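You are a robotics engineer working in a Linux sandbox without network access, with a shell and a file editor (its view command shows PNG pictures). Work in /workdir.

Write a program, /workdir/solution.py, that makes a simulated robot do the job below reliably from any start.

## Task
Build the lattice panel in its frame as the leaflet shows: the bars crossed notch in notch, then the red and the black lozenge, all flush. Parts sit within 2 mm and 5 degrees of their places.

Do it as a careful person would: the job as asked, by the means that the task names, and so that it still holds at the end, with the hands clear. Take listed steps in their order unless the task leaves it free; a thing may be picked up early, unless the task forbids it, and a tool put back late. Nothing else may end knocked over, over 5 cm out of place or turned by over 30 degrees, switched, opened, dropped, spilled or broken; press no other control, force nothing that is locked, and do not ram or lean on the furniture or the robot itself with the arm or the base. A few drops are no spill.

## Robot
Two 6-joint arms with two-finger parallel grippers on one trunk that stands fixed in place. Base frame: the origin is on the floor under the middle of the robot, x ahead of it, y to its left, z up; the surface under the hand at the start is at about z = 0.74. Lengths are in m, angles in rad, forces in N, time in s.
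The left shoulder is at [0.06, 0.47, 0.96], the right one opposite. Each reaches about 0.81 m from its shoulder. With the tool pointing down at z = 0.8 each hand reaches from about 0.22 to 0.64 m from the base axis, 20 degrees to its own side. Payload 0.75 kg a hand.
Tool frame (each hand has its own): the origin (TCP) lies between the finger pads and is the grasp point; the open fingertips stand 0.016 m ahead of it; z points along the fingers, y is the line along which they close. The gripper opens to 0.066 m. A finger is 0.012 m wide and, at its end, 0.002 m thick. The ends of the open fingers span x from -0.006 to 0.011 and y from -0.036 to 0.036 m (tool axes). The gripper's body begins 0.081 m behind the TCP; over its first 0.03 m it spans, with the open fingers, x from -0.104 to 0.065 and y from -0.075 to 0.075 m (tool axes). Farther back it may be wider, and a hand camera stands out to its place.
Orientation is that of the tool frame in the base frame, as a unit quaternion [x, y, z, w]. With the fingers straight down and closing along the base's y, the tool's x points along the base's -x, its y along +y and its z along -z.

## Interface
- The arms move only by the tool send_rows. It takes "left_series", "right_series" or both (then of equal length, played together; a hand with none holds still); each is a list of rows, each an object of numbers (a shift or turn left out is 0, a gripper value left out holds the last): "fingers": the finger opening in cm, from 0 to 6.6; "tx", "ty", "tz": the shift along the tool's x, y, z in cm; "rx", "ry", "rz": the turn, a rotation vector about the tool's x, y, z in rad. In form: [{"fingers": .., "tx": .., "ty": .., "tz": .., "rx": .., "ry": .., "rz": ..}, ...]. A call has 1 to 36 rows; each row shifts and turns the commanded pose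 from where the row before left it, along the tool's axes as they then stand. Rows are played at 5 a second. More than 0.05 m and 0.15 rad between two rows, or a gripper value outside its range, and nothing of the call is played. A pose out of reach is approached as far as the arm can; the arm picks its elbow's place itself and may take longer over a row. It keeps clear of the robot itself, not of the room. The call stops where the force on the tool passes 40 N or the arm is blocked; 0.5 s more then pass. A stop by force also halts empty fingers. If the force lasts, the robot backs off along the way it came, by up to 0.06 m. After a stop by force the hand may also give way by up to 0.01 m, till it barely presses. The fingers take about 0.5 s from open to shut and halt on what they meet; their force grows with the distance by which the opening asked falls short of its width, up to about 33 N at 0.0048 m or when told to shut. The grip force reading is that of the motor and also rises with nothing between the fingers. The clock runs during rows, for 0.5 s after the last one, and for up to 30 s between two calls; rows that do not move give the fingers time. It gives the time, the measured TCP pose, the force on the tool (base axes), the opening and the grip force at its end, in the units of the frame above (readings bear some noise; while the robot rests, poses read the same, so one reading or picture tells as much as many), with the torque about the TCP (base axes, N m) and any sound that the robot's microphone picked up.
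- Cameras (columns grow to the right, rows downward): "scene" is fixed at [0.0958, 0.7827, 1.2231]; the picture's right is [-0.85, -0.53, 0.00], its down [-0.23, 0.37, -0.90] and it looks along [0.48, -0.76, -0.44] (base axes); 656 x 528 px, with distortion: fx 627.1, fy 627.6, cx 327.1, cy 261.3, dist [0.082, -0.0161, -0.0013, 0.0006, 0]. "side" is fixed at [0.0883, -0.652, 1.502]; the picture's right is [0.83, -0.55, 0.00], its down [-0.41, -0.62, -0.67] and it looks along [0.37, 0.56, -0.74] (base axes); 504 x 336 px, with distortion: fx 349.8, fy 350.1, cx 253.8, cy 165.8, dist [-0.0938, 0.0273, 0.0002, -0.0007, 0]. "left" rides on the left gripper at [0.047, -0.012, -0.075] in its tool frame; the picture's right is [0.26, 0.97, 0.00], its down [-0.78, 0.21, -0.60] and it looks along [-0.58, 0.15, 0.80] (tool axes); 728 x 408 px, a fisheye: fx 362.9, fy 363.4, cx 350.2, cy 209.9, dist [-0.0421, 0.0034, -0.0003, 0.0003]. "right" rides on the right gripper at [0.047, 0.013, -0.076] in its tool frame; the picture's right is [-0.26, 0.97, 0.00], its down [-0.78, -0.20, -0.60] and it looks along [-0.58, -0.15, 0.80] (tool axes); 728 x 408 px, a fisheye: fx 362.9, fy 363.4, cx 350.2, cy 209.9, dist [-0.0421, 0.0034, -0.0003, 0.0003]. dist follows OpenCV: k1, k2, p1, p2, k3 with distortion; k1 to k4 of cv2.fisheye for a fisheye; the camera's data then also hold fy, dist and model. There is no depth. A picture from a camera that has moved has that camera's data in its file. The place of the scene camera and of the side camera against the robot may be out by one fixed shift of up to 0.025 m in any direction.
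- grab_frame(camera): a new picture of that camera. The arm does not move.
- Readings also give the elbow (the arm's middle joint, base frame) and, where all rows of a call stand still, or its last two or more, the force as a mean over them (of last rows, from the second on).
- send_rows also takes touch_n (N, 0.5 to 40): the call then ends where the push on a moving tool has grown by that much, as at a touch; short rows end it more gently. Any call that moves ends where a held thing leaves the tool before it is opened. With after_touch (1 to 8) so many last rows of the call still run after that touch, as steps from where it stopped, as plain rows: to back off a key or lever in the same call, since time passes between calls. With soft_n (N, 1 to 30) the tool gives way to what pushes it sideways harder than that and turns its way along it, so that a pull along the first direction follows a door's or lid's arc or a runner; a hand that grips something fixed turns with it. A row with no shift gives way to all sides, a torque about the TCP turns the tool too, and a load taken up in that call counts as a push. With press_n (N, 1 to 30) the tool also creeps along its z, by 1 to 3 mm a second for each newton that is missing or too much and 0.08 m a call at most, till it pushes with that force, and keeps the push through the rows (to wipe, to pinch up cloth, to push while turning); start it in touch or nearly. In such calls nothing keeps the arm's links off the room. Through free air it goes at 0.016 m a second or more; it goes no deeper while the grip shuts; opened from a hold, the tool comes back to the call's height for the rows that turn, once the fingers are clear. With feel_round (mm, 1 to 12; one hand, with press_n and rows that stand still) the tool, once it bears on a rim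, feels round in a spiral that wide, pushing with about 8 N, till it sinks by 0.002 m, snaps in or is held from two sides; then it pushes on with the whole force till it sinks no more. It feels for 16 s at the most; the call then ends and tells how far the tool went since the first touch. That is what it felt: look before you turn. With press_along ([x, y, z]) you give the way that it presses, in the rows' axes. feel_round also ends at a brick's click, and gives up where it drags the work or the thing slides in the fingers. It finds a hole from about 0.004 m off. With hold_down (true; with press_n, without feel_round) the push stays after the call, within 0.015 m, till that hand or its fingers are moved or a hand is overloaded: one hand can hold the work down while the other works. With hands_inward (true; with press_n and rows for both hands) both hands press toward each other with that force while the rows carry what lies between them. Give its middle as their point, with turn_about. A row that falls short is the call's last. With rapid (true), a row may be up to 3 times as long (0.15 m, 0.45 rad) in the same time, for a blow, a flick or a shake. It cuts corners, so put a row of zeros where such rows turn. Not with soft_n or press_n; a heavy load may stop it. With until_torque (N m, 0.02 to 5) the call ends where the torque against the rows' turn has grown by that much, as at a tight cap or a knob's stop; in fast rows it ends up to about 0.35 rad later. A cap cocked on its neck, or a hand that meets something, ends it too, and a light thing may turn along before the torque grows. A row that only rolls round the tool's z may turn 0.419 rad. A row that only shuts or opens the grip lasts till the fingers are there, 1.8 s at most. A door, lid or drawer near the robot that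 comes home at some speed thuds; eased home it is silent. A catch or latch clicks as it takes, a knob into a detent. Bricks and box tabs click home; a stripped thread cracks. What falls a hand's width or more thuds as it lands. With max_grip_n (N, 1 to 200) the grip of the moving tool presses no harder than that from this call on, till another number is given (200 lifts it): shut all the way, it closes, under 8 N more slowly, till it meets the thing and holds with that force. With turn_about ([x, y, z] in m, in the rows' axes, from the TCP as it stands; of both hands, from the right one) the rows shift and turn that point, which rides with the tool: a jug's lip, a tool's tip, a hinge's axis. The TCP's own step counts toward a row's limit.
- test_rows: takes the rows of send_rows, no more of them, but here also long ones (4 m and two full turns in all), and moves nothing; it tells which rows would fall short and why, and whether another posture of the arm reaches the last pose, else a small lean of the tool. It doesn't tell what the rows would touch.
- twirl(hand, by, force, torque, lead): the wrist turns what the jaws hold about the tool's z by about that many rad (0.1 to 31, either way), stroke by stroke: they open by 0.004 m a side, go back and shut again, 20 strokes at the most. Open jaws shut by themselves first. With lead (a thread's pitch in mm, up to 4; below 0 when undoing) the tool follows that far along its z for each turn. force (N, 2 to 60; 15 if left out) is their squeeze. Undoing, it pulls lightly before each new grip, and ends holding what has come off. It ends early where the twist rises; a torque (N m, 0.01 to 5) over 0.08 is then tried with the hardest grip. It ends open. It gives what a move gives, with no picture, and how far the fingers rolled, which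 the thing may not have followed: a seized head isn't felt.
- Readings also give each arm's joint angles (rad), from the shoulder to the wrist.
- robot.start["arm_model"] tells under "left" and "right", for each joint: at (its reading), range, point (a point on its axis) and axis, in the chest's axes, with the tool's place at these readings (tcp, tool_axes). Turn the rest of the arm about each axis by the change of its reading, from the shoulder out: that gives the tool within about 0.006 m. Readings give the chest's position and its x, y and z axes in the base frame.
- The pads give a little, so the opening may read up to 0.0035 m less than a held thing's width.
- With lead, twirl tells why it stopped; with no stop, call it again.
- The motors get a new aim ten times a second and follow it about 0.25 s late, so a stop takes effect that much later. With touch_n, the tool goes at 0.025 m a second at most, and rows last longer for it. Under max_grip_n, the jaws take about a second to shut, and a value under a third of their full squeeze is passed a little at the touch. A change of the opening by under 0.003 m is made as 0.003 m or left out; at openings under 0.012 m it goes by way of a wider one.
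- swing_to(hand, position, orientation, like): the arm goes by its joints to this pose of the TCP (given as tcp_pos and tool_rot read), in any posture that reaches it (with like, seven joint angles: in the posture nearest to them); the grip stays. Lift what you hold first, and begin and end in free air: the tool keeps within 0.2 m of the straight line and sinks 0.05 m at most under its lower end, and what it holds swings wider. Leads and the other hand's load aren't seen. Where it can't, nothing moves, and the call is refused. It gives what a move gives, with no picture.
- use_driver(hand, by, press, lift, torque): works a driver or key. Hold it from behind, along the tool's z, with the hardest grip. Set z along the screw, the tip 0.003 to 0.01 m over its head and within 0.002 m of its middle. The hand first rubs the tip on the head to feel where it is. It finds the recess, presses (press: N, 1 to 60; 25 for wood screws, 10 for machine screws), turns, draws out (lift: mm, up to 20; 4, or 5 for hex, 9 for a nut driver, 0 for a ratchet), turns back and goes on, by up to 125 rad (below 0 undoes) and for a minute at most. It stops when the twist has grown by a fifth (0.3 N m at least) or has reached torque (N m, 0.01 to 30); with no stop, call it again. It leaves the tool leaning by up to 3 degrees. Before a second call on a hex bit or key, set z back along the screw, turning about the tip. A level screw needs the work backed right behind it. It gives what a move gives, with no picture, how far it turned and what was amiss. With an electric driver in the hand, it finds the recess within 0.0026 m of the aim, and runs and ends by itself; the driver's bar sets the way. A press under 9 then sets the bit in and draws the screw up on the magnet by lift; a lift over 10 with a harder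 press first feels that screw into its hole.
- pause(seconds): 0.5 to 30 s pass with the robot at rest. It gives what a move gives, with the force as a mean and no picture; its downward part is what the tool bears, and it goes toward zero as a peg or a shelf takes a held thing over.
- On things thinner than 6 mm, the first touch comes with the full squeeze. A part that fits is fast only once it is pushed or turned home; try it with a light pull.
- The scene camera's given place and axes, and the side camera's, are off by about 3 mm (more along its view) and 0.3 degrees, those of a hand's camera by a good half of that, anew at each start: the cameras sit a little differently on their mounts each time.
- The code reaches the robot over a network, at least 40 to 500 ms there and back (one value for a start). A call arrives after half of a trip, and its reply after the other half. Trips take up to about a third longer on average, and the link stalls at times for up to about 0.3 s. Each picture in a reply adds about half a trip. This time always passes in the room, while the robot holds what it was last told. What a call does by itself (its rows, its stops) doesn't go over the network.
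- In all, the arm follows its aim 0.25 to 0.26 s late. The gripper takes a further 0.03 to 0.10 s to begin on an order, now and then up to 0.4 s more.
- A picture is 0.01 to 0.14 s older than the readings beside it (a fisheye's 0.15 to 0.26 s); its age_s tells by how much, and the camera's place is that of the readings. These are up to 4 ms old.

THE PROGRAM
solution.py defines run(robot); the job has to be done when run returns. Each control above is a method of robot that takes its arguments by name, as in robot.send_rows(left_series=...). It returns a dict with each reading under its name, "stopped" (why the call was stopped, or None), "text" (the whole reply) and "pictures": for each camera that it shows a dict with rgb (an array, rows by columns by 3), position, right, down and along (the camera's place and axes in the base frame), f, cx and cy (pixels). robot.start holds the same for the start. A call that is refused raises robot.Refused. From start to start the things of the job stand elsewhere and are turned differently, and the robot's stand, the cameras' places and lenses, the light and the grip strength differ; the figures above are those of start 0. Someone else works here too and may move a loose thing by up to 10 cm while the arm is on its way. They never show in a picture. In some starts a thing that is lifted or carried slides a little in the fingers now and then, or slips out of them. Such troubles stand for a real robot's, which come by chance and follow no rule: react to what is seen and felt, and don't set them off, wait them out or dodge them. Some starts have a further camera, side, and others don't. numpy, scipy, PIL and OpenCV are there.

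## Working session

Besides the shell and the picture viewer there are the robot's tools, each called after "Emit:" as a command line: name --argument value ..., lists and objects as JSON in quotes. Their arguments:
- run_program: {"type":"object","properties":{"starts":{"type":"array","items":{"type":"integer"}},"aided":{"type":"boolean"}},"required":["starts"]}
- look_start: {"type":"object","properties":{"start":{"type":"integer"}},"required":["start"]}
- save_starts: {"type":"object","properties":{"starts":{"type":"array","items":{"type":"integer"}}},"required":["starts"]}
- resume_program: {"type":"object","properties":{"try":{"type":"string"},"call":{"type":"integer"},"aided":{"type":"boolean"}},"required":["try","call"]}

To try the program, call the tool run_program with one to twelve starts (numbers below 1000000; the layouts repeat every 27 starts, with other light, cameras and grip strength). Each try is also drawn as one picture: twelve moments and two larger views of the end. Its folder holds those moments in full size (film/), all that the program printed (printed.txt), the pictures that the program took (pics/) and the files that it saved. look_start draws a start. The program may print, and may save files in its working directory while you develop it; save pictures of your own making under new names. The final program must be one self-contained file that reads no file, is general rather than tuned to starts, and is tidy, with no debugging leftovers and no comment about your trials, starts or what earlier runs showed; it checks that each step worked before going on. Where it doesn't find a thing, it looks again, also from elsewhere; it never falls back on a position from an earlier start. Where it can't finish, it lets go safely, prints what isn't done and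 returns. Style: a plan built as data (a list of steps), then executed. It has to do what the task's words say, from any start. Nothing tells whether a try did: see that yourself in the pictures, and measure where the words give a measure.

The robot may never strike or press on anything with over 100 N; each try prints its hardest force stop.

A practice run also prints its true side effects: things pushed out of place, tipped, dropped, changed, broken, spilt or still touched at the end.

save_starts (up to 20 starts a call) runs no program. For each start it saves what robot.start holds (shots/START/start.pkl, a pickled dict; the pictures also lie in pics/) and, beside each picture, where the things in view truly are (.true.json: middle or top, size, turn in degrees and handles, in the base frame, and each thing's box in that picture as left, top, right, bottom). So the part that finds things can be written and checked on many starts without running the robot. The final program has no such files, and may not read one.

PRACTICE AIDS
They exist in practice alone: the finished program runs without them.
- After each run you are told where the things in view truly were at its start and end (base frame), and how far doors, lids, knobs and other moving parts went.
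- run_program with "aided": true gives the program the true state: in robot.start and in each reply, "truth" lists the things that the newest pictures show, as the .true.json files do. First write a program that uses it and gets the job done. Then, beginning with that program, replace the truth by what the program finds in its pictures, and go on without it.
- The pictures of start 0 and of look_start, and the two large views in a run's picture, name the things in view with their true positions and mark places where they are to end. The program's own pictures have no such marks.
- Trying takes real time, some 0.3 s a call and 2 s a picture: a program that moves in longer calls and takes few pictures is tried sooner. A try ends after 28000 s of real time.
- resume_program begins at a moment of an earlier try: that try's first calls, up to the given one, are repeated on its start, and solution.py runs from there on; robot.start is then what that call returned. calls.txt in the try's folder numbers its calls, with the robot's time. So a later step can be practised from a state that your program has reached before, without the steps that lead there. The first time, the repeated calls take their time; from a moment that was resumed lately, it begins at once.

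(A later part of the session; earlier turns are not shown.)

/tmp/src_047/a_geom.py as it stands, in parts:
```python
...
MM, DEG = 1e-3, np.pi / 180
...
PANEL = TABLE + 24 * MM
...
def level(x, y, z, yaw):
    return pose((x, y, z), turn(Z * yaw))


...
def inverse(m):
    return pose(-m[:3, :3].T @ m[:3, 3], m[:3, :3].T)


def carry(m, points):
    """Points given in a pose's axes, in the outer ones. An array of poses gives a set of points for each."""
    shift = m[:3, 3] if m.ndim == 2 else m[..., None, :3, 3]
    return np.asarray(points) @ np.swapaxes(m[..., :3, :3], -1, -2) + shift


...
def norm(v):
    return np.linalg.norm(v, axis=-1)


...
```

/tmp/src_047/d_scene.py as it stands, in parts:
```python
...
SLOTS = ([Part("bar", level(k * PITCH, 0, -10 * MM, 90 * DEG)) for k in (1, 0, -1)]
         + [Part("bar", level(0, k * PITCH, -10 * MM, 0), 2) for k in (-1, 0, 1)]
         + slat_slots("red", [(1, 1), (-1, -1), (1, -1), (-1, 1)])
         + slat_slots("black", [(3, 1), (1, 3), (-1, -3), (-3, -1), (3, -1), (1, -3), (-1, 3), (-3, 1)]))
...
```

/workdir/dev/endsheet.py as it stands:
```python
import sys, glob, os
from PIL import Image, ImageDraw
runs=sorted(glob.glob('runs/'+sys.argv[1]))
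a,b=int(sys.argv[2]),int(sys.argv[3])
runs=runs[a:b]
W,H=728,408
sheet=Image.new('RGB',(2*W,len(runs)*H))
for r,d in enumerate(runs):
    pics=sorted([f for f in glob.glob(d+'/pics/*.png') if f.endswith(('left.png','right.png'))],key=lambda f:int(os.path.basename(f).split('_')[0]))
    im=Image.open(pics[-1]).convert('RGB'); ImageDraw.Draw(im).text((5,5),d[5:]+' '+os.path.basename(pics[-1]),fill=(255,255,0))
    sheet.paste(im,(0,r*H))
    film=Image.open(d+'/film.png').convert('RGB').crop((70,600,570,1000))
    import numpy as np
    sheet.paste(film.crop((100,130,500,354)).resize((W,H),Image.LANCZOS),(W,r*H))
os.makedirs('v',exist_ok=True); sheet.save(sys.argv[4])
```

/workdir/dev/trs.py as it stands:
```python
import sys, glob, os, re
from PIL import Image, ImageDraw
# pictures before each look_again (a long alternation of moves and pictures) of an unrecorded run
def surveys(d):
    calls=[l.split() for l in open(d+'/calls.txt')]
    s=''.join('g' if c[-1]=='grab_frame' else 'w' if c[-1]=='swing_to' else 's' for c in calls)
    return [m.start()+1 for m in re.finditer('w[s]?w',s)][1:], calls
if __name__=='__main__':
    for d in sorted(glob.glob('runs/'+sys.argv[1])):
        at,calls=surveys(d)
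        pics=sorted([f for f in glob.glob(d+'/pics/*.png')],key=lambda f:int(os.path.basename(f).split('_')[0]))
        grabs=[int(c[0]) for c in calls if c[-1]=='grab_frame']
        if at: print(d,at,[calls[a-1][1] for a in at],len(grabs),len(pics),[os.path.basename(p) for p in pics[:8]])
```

```bash
cd /workdir && python3 dev/endsheet.py '048*' 0 4 v/e1.png && python3 dev/endsheet.py '048*' 4 8 v/e2.png && python3 dev/endsheet.py '048*' 8 12 v/e3.png; python3 dev/trs.py '048*'; for d in runs/048*; do echo $d $(cat $d/printed.txt); done
python3 - <<'E'
import re
s=open('dev/m47.py').read()
new='''T={
1060:"lattice frame middle [0.479, 0.011, 0.752], turned -89.0 degrees; notched lattice bar middle [0.48, -0.047, 0.754], turned -180.0 degrees; notched lattice bar middle [0.479, 0.07, 0.754], turned 0.0 degrees; notched lattice bar middle [0.48, 0.011, 0.754], turned 1.0 degrees; notched lattice bar middle [0.422, 0.011, 0.754], turned -89.0 degrees; notched lattice bar middle [0.479, 0.011, 0.754], turned -89.0 degrees; notched lattice bar middle [0.538, 0.012, 0.754], turned -89.0 degrees; red lacquered slat middle [0.509, -0.018, 0.753], turned -135.0 degrees; red lacquered slat middle [0.45, 0.041, 0.753], turned -135.0 degrees; red lacquered slat middle [0.509, 0.041, 0.753], turned 136.0 degrees; red lacquered slat middle [0.451, -0.018, 0.753], turned -44.0 degrees; black lacquered slat middle [0.451, -0.076, 0.753], turned 135.0 degrees; black lacquered slat middle [0.45, 0.099, 0.753], turned -134.0 degrees; black lacquered slat middle [0.393, -0.018, 0.753], turned -44.0 degrees; black lacquered slat middle [0.509, -0.076, 0.753], turned -135.0 degrees; black lacquered slat middle [0.508, 0.099, 0.753], turned 136.0 degrees",
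1067:"lattice frame middle [0.48, -0.01, 0.752], turned -95.0 degrees; notched lattice bar middle [0.485, 0.048, 0.754], turned -5.0 degrees; notched lattice bar middle [0.48, -0.01, 0.754], turned -5.0 degrees; notched lattice bar middle [0.474, -0.068, 0.754], turned -5.0 degrees; notched lattice bar middle [0.537, -0.015, 0.754], turned -95.0 degrees; notched lattice bar middle [0.48, -0.01, 0.754], turned -95.0 degrees; notched lattice bar middle [0.422, -0.005, 0.754], turned -95.0 degrees; red lacquered slat middle [0.506, -0.042, 0.753], turned 40.0 degrees; red lacquered slat middle [0.448, -0.036, 0.753], turned 130.0 degrees; red lacquered slat middle [0.453, 0.021, 0.753], turned -140.0 degrees; red lacquered slat middle [0.511, 0.016, 0.753], turned 130.0 degrees; black lacquered slat middle [0.516, 0.074, 0.753], turned 130.0 degrees; black lacquered slat middle [0.391, -0.031, 0.753], turned -50.0 degrees; black lacquered slat middle [0.396, 0.027, 0.753], turned -140.0 degrees; black lacquered slat middle [0.569, 0.011, 0.753], turned 130.0 degrees; black lacquered slat middle [0.564, -0.046, 0.753], turned 40.0 degrees",
1070:"lattice frame middle [0.499, 0.068, 0.752], turned -91.0 degrees; notched lattice bar middle [0.498, 0.068, 0.754], turned -1.0 degrees; notched lattice bar middle [0.499, 0.126, 0.754], turned -1.0 degrees; notched lattice bar middle [0.497, 0.01, 0.754], turned -1.0 degrees; notched lattice bar middle [0.556, 0.067, 0.754], turned -91.0 degrees; notched lattice bar middle [0.44, 0.069, 0.754], turned -91.0 degrees; notched lattice bar middle [0.499, 0.068, 0.754], turned 89.0 degrees; red lacquered slat middle [0.528, 0.097, 0.753], turned -46.0 degrees; red lacquered slat middle [0.469, 0.04, 0.753], turned -46.0 degrees; red lacquered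 slat middle [0.47, 0.098, 0.753], turned 44.0 degrees; red lacquered slat middle [0.527, 0.038, 0.753], turned 44.0 degrees; black lacquered slat middle [0.586, 0.096, 0.753], turned 134.0 degrees; black lacquered slat middle [0.529, 0.155, 0.753], turned -46.0 degrees; black lacquered slat middle [0.471, 0.156, 0.753], turned 44.0 degrees; black lacquered slat middle [0.585, 0.038, 0.753], turned -136.0 degrees; black lacquered slat middle [0.411, 0.04, 0.753], turned -45.0 degrees",
'''
open('dev/m48.py','w').write(s.replace('T={\n',new,1))
E
./r dev/m48.py
```

```text
runs/048_start1059 The panel is built.
runs/048_start1060 The panel is built.
runs/048_start1061 The panel is built.
runs/048_start1062 The panel is built.
runs/048_start1063 The panel is built.
runs/048_start1064 The panel is built.
runs/048_start1065 The panel is built.
runs/048_start1066 The panel is built.
runs/048_start1067 The panel is built.
runs/048_start1068 The panel is built.
runs/048_start1069 The panel is built.
runs/048_start1070 The panel is built.
1060 15 [2.2 1. ]
1067 15 [1. 0.]
1070 15 [1. 1.]
1048 15 [1.1 0. ]
1054 15 [1.1 1. ]
1055 15 [1.5 1. ]
1058 15 [1.5 1. ]
```

View /workdir/v/e1.png

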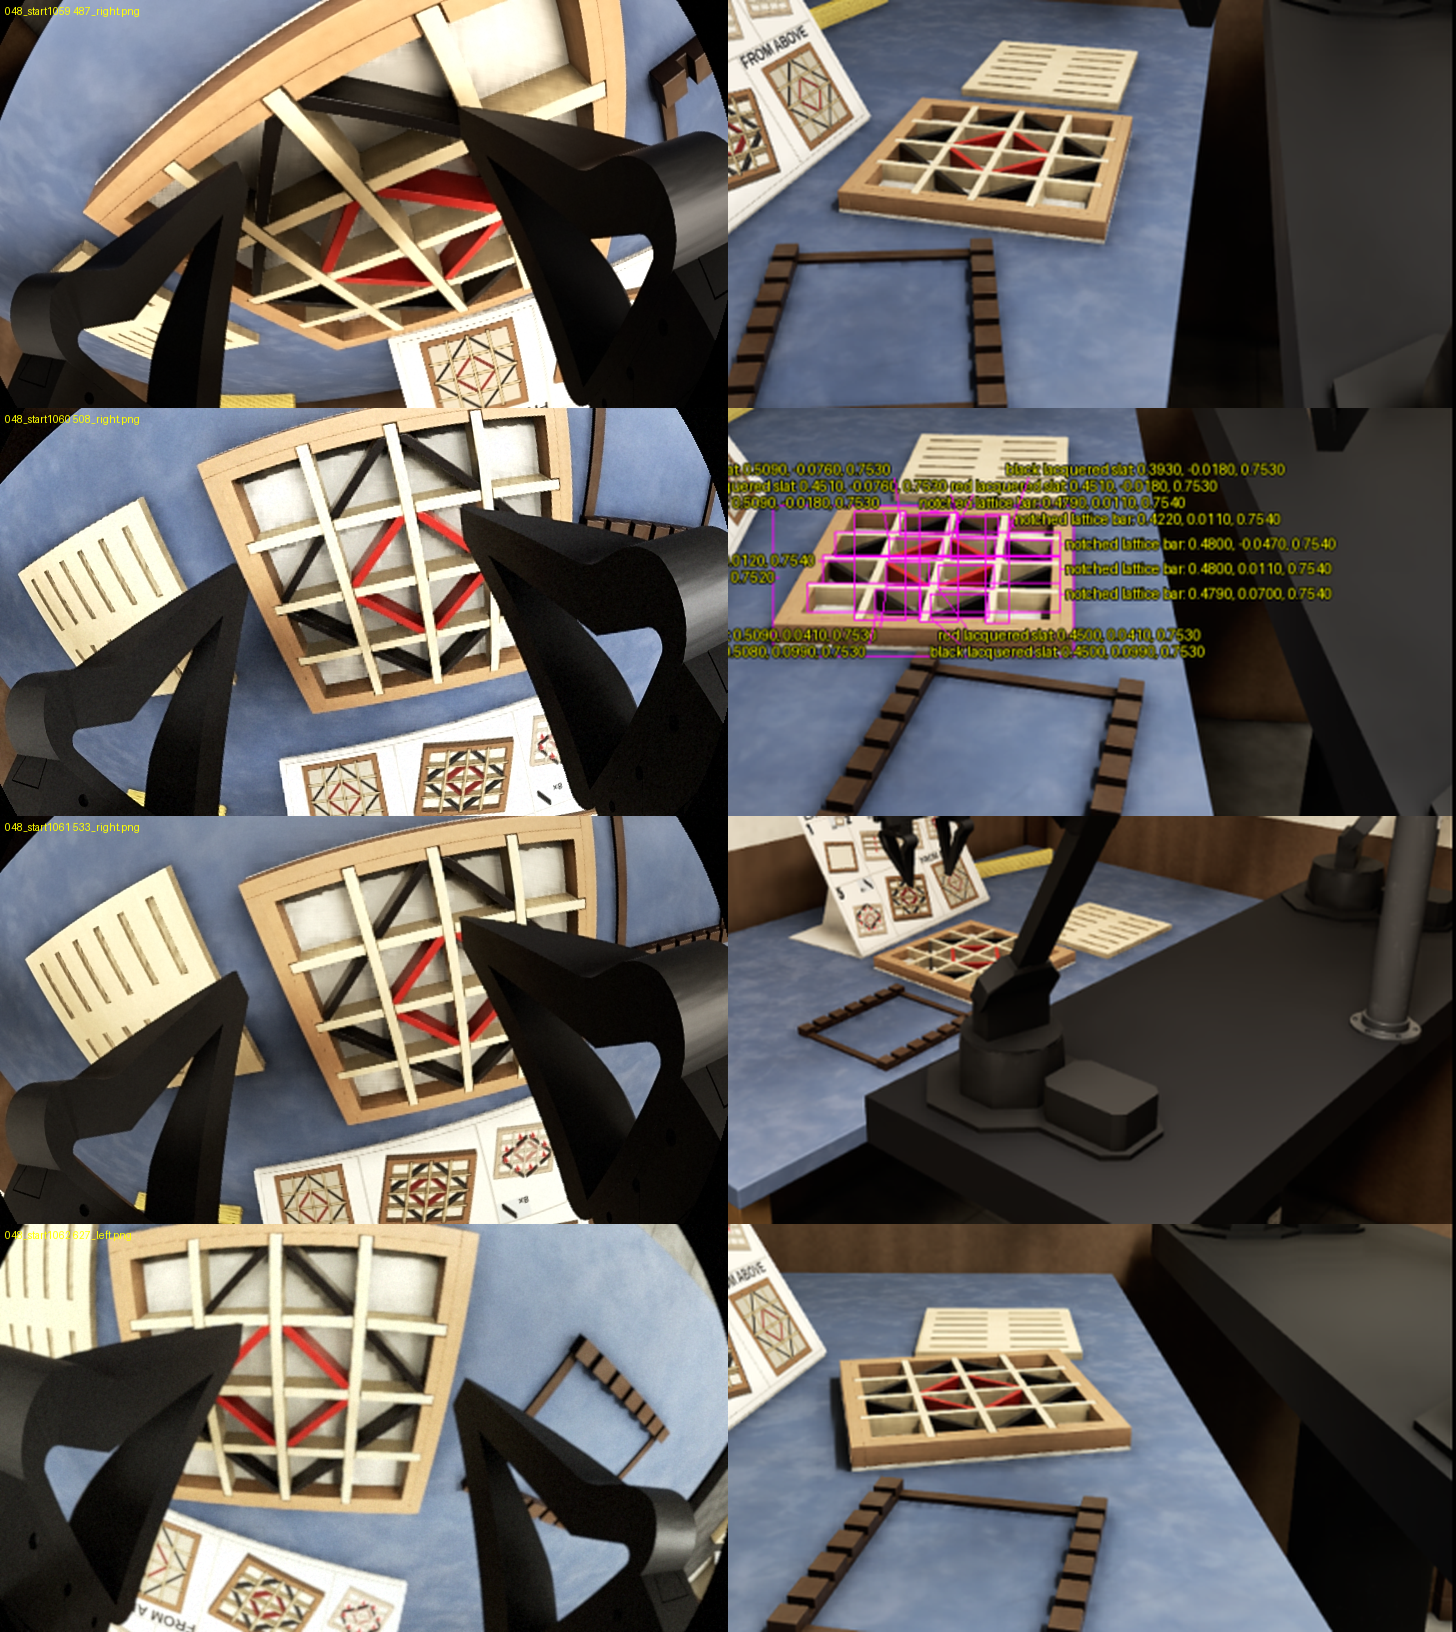

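```bash
cd /workdir && cat >> dev/m48.py <<'E'
print('frame pose fitted to the six bars, within its rounding')
import itertools
for s,t in T.items():
    it=[(m[0],np.array(eval(m[1])),float(m[2])) for m in re.findall(r"(\w+) [a-z ]*?middle (\[.*?\]), turned (\S+)",t)]
    def errs(dx,dy,dyaw):
        F=inverse(level(it[0][1][0]+dx*MM,it[0][1][1]+dy*MM,PANEL,(it[0][2]+dyaw)*DEG))
        return np.array([min(norm(carry(F,c)-q.place[:3,3])/MM for q in SLOTS if q.kind=={'notched':'bar'}.get(n,n)) for n,c,y in it[1:]])
    g=np.linspace(-.5,.5,7)
    b=min(itertools.product(g,g,g),key=lambda d:(errs(*d)[:6]**2).sum())
    print(s,np.round(b,2),'worst %.1f mm'%errs(*b).max())
E
./r dev/m48.py | tail -8
```

```text
frame pose fitted to the six bars, within its rounding
1060 [ 0.5   0.33 -0.5 ] worst 1.1 mm
1067 [-0.33  0.   -0.17] worst 0.9 mm
1070 [-0.5  0.   0. ] worst 0.7 mm
1048 [0. 0. 0.] worst 1.1 mm
1054 [-0.33 -0.33  0.17] worst 0.9 mm
1055 [0.33 0.17 0.5 ] worst 1.2 mm
1058 [0.   0.5  0.33] worst 1.1 mm
```

View /workdir/v/e2.png

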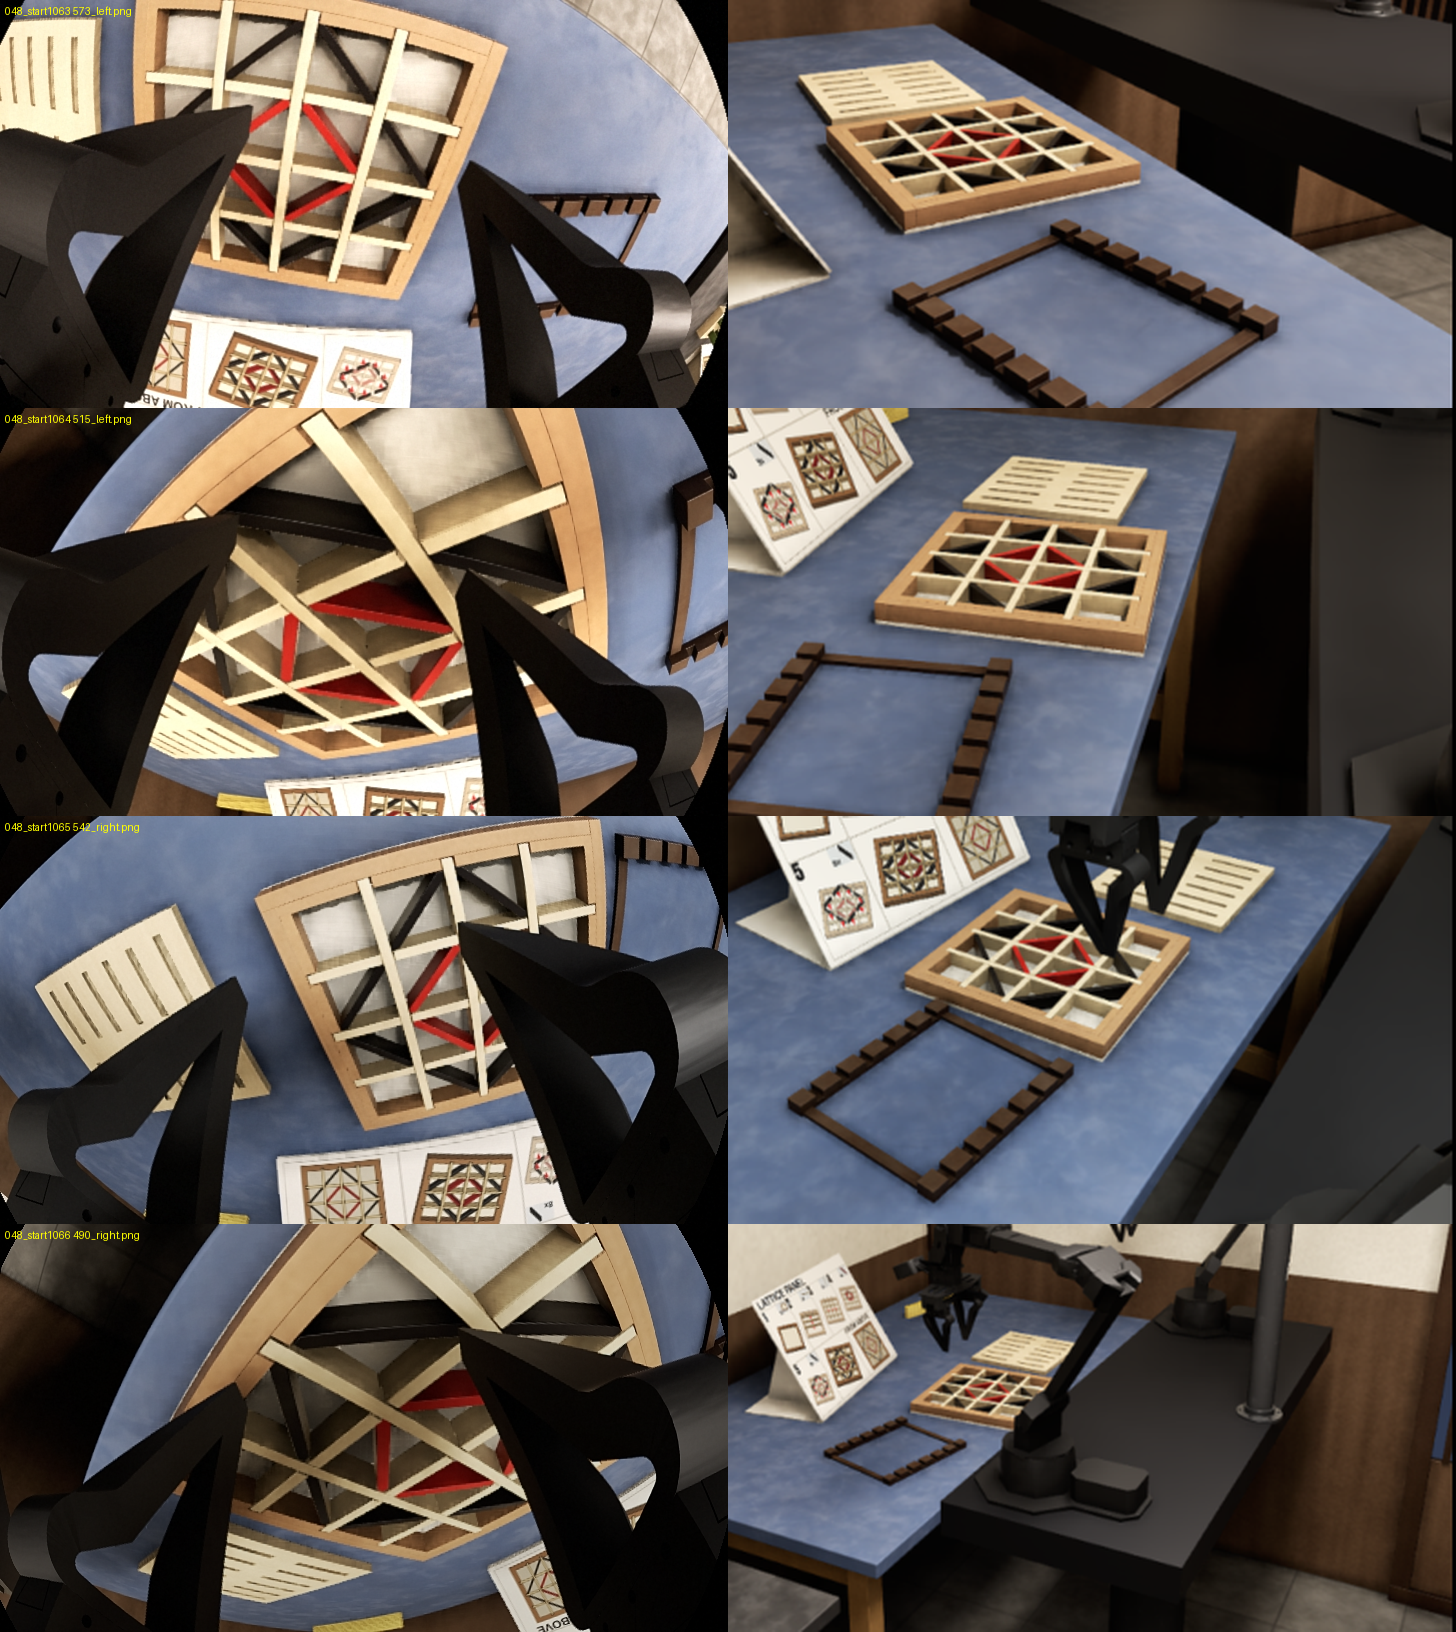

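View /workdir/v/e3.png

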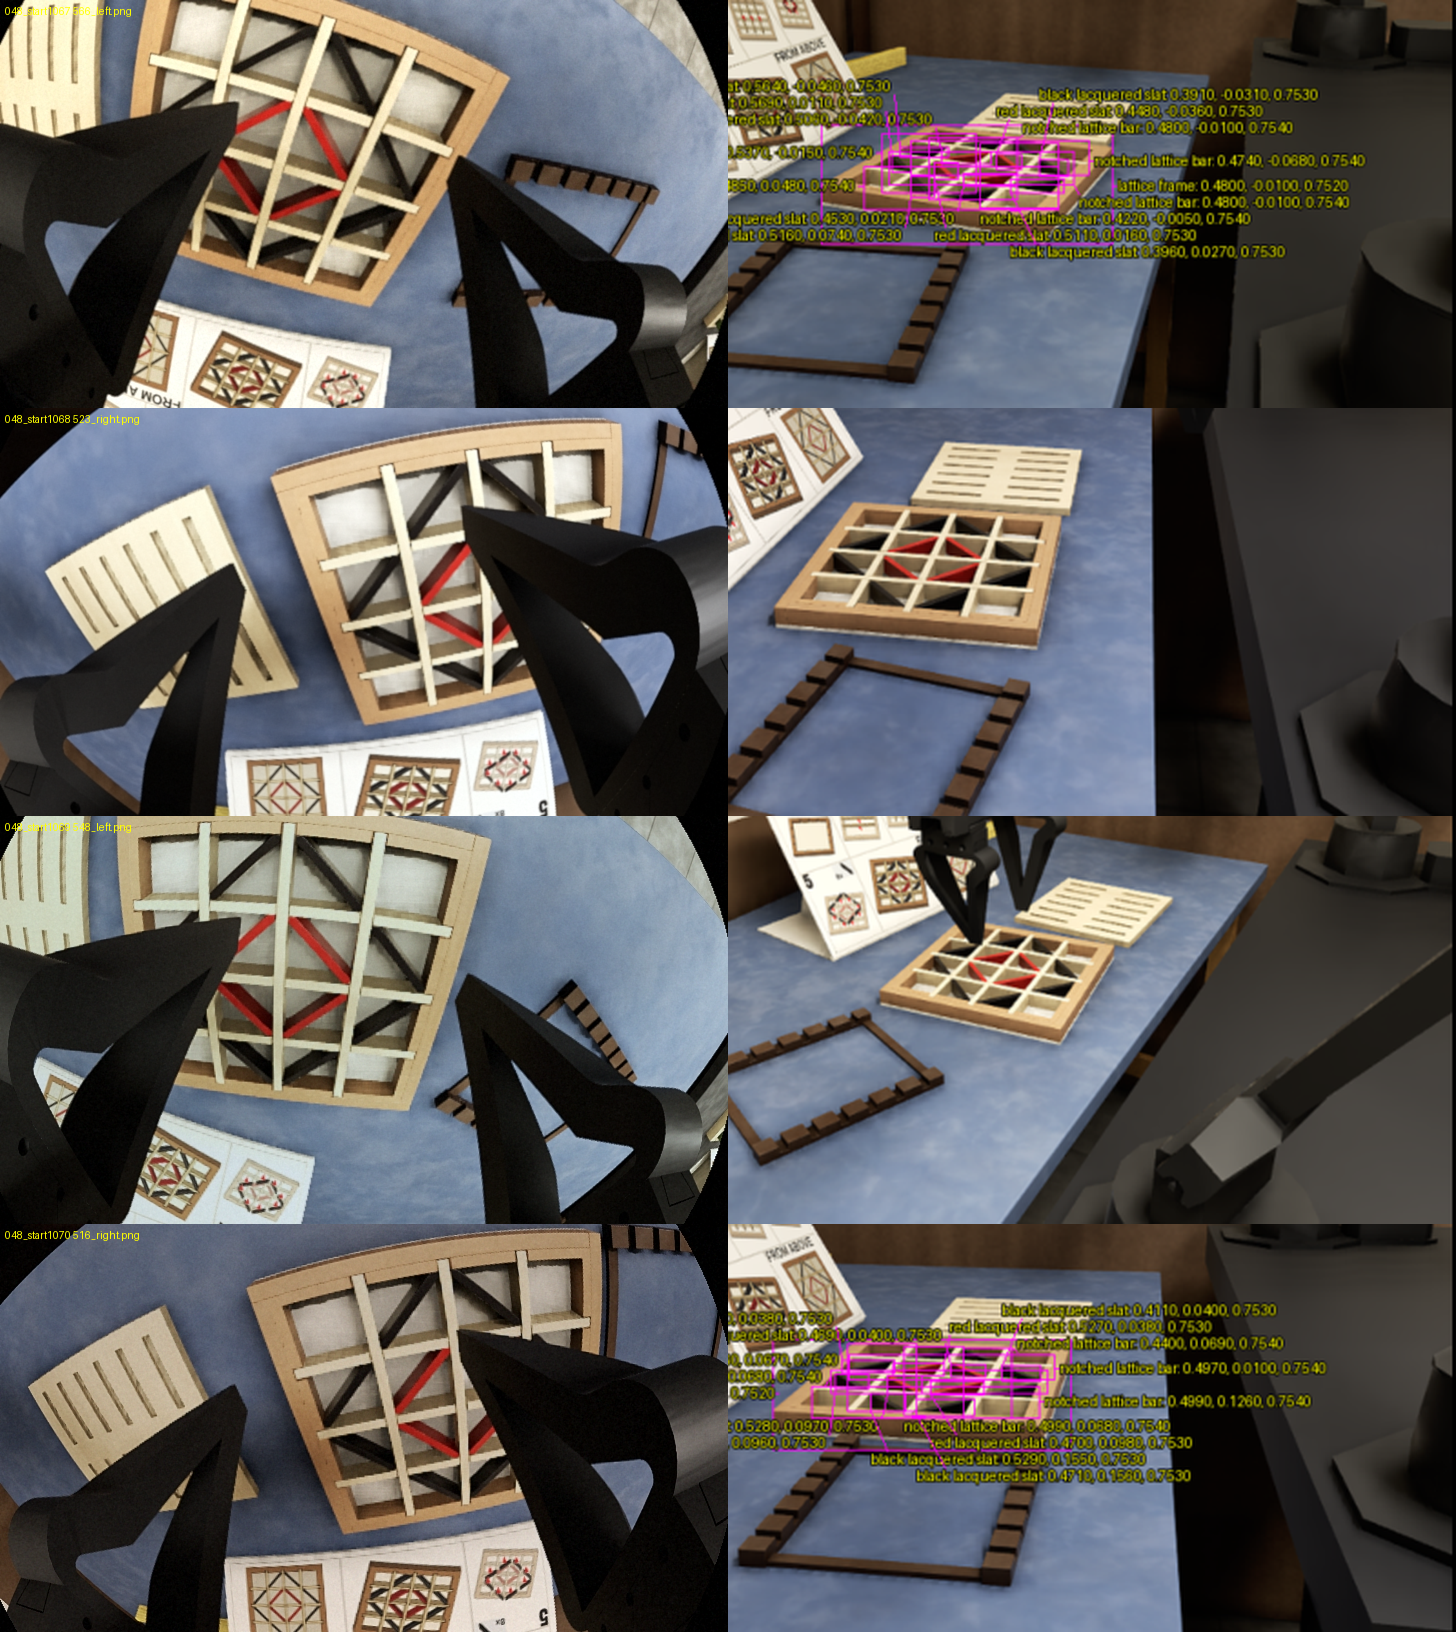

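```bash
cd /workdir && md5sum solution.py dev/final_047.py runs/048_start1070/solution.py && python3 -m py_compile solution.py && python3 dev/lint.py; grep -n -i "dbg\|truth\|open(\|pickle\|np.load\|imread\|imwrite" solution.py
```

```text
c181b242cf888745d104825ccf95fa2a  solution.py
c181b242cf888745d104825ccf95fa2a  dev/final_047.py
c181b242cf888745d104825ccf95fa2a  runs/048_start1070/solution.py
unused ['run']
twice []
long lines [] False
```

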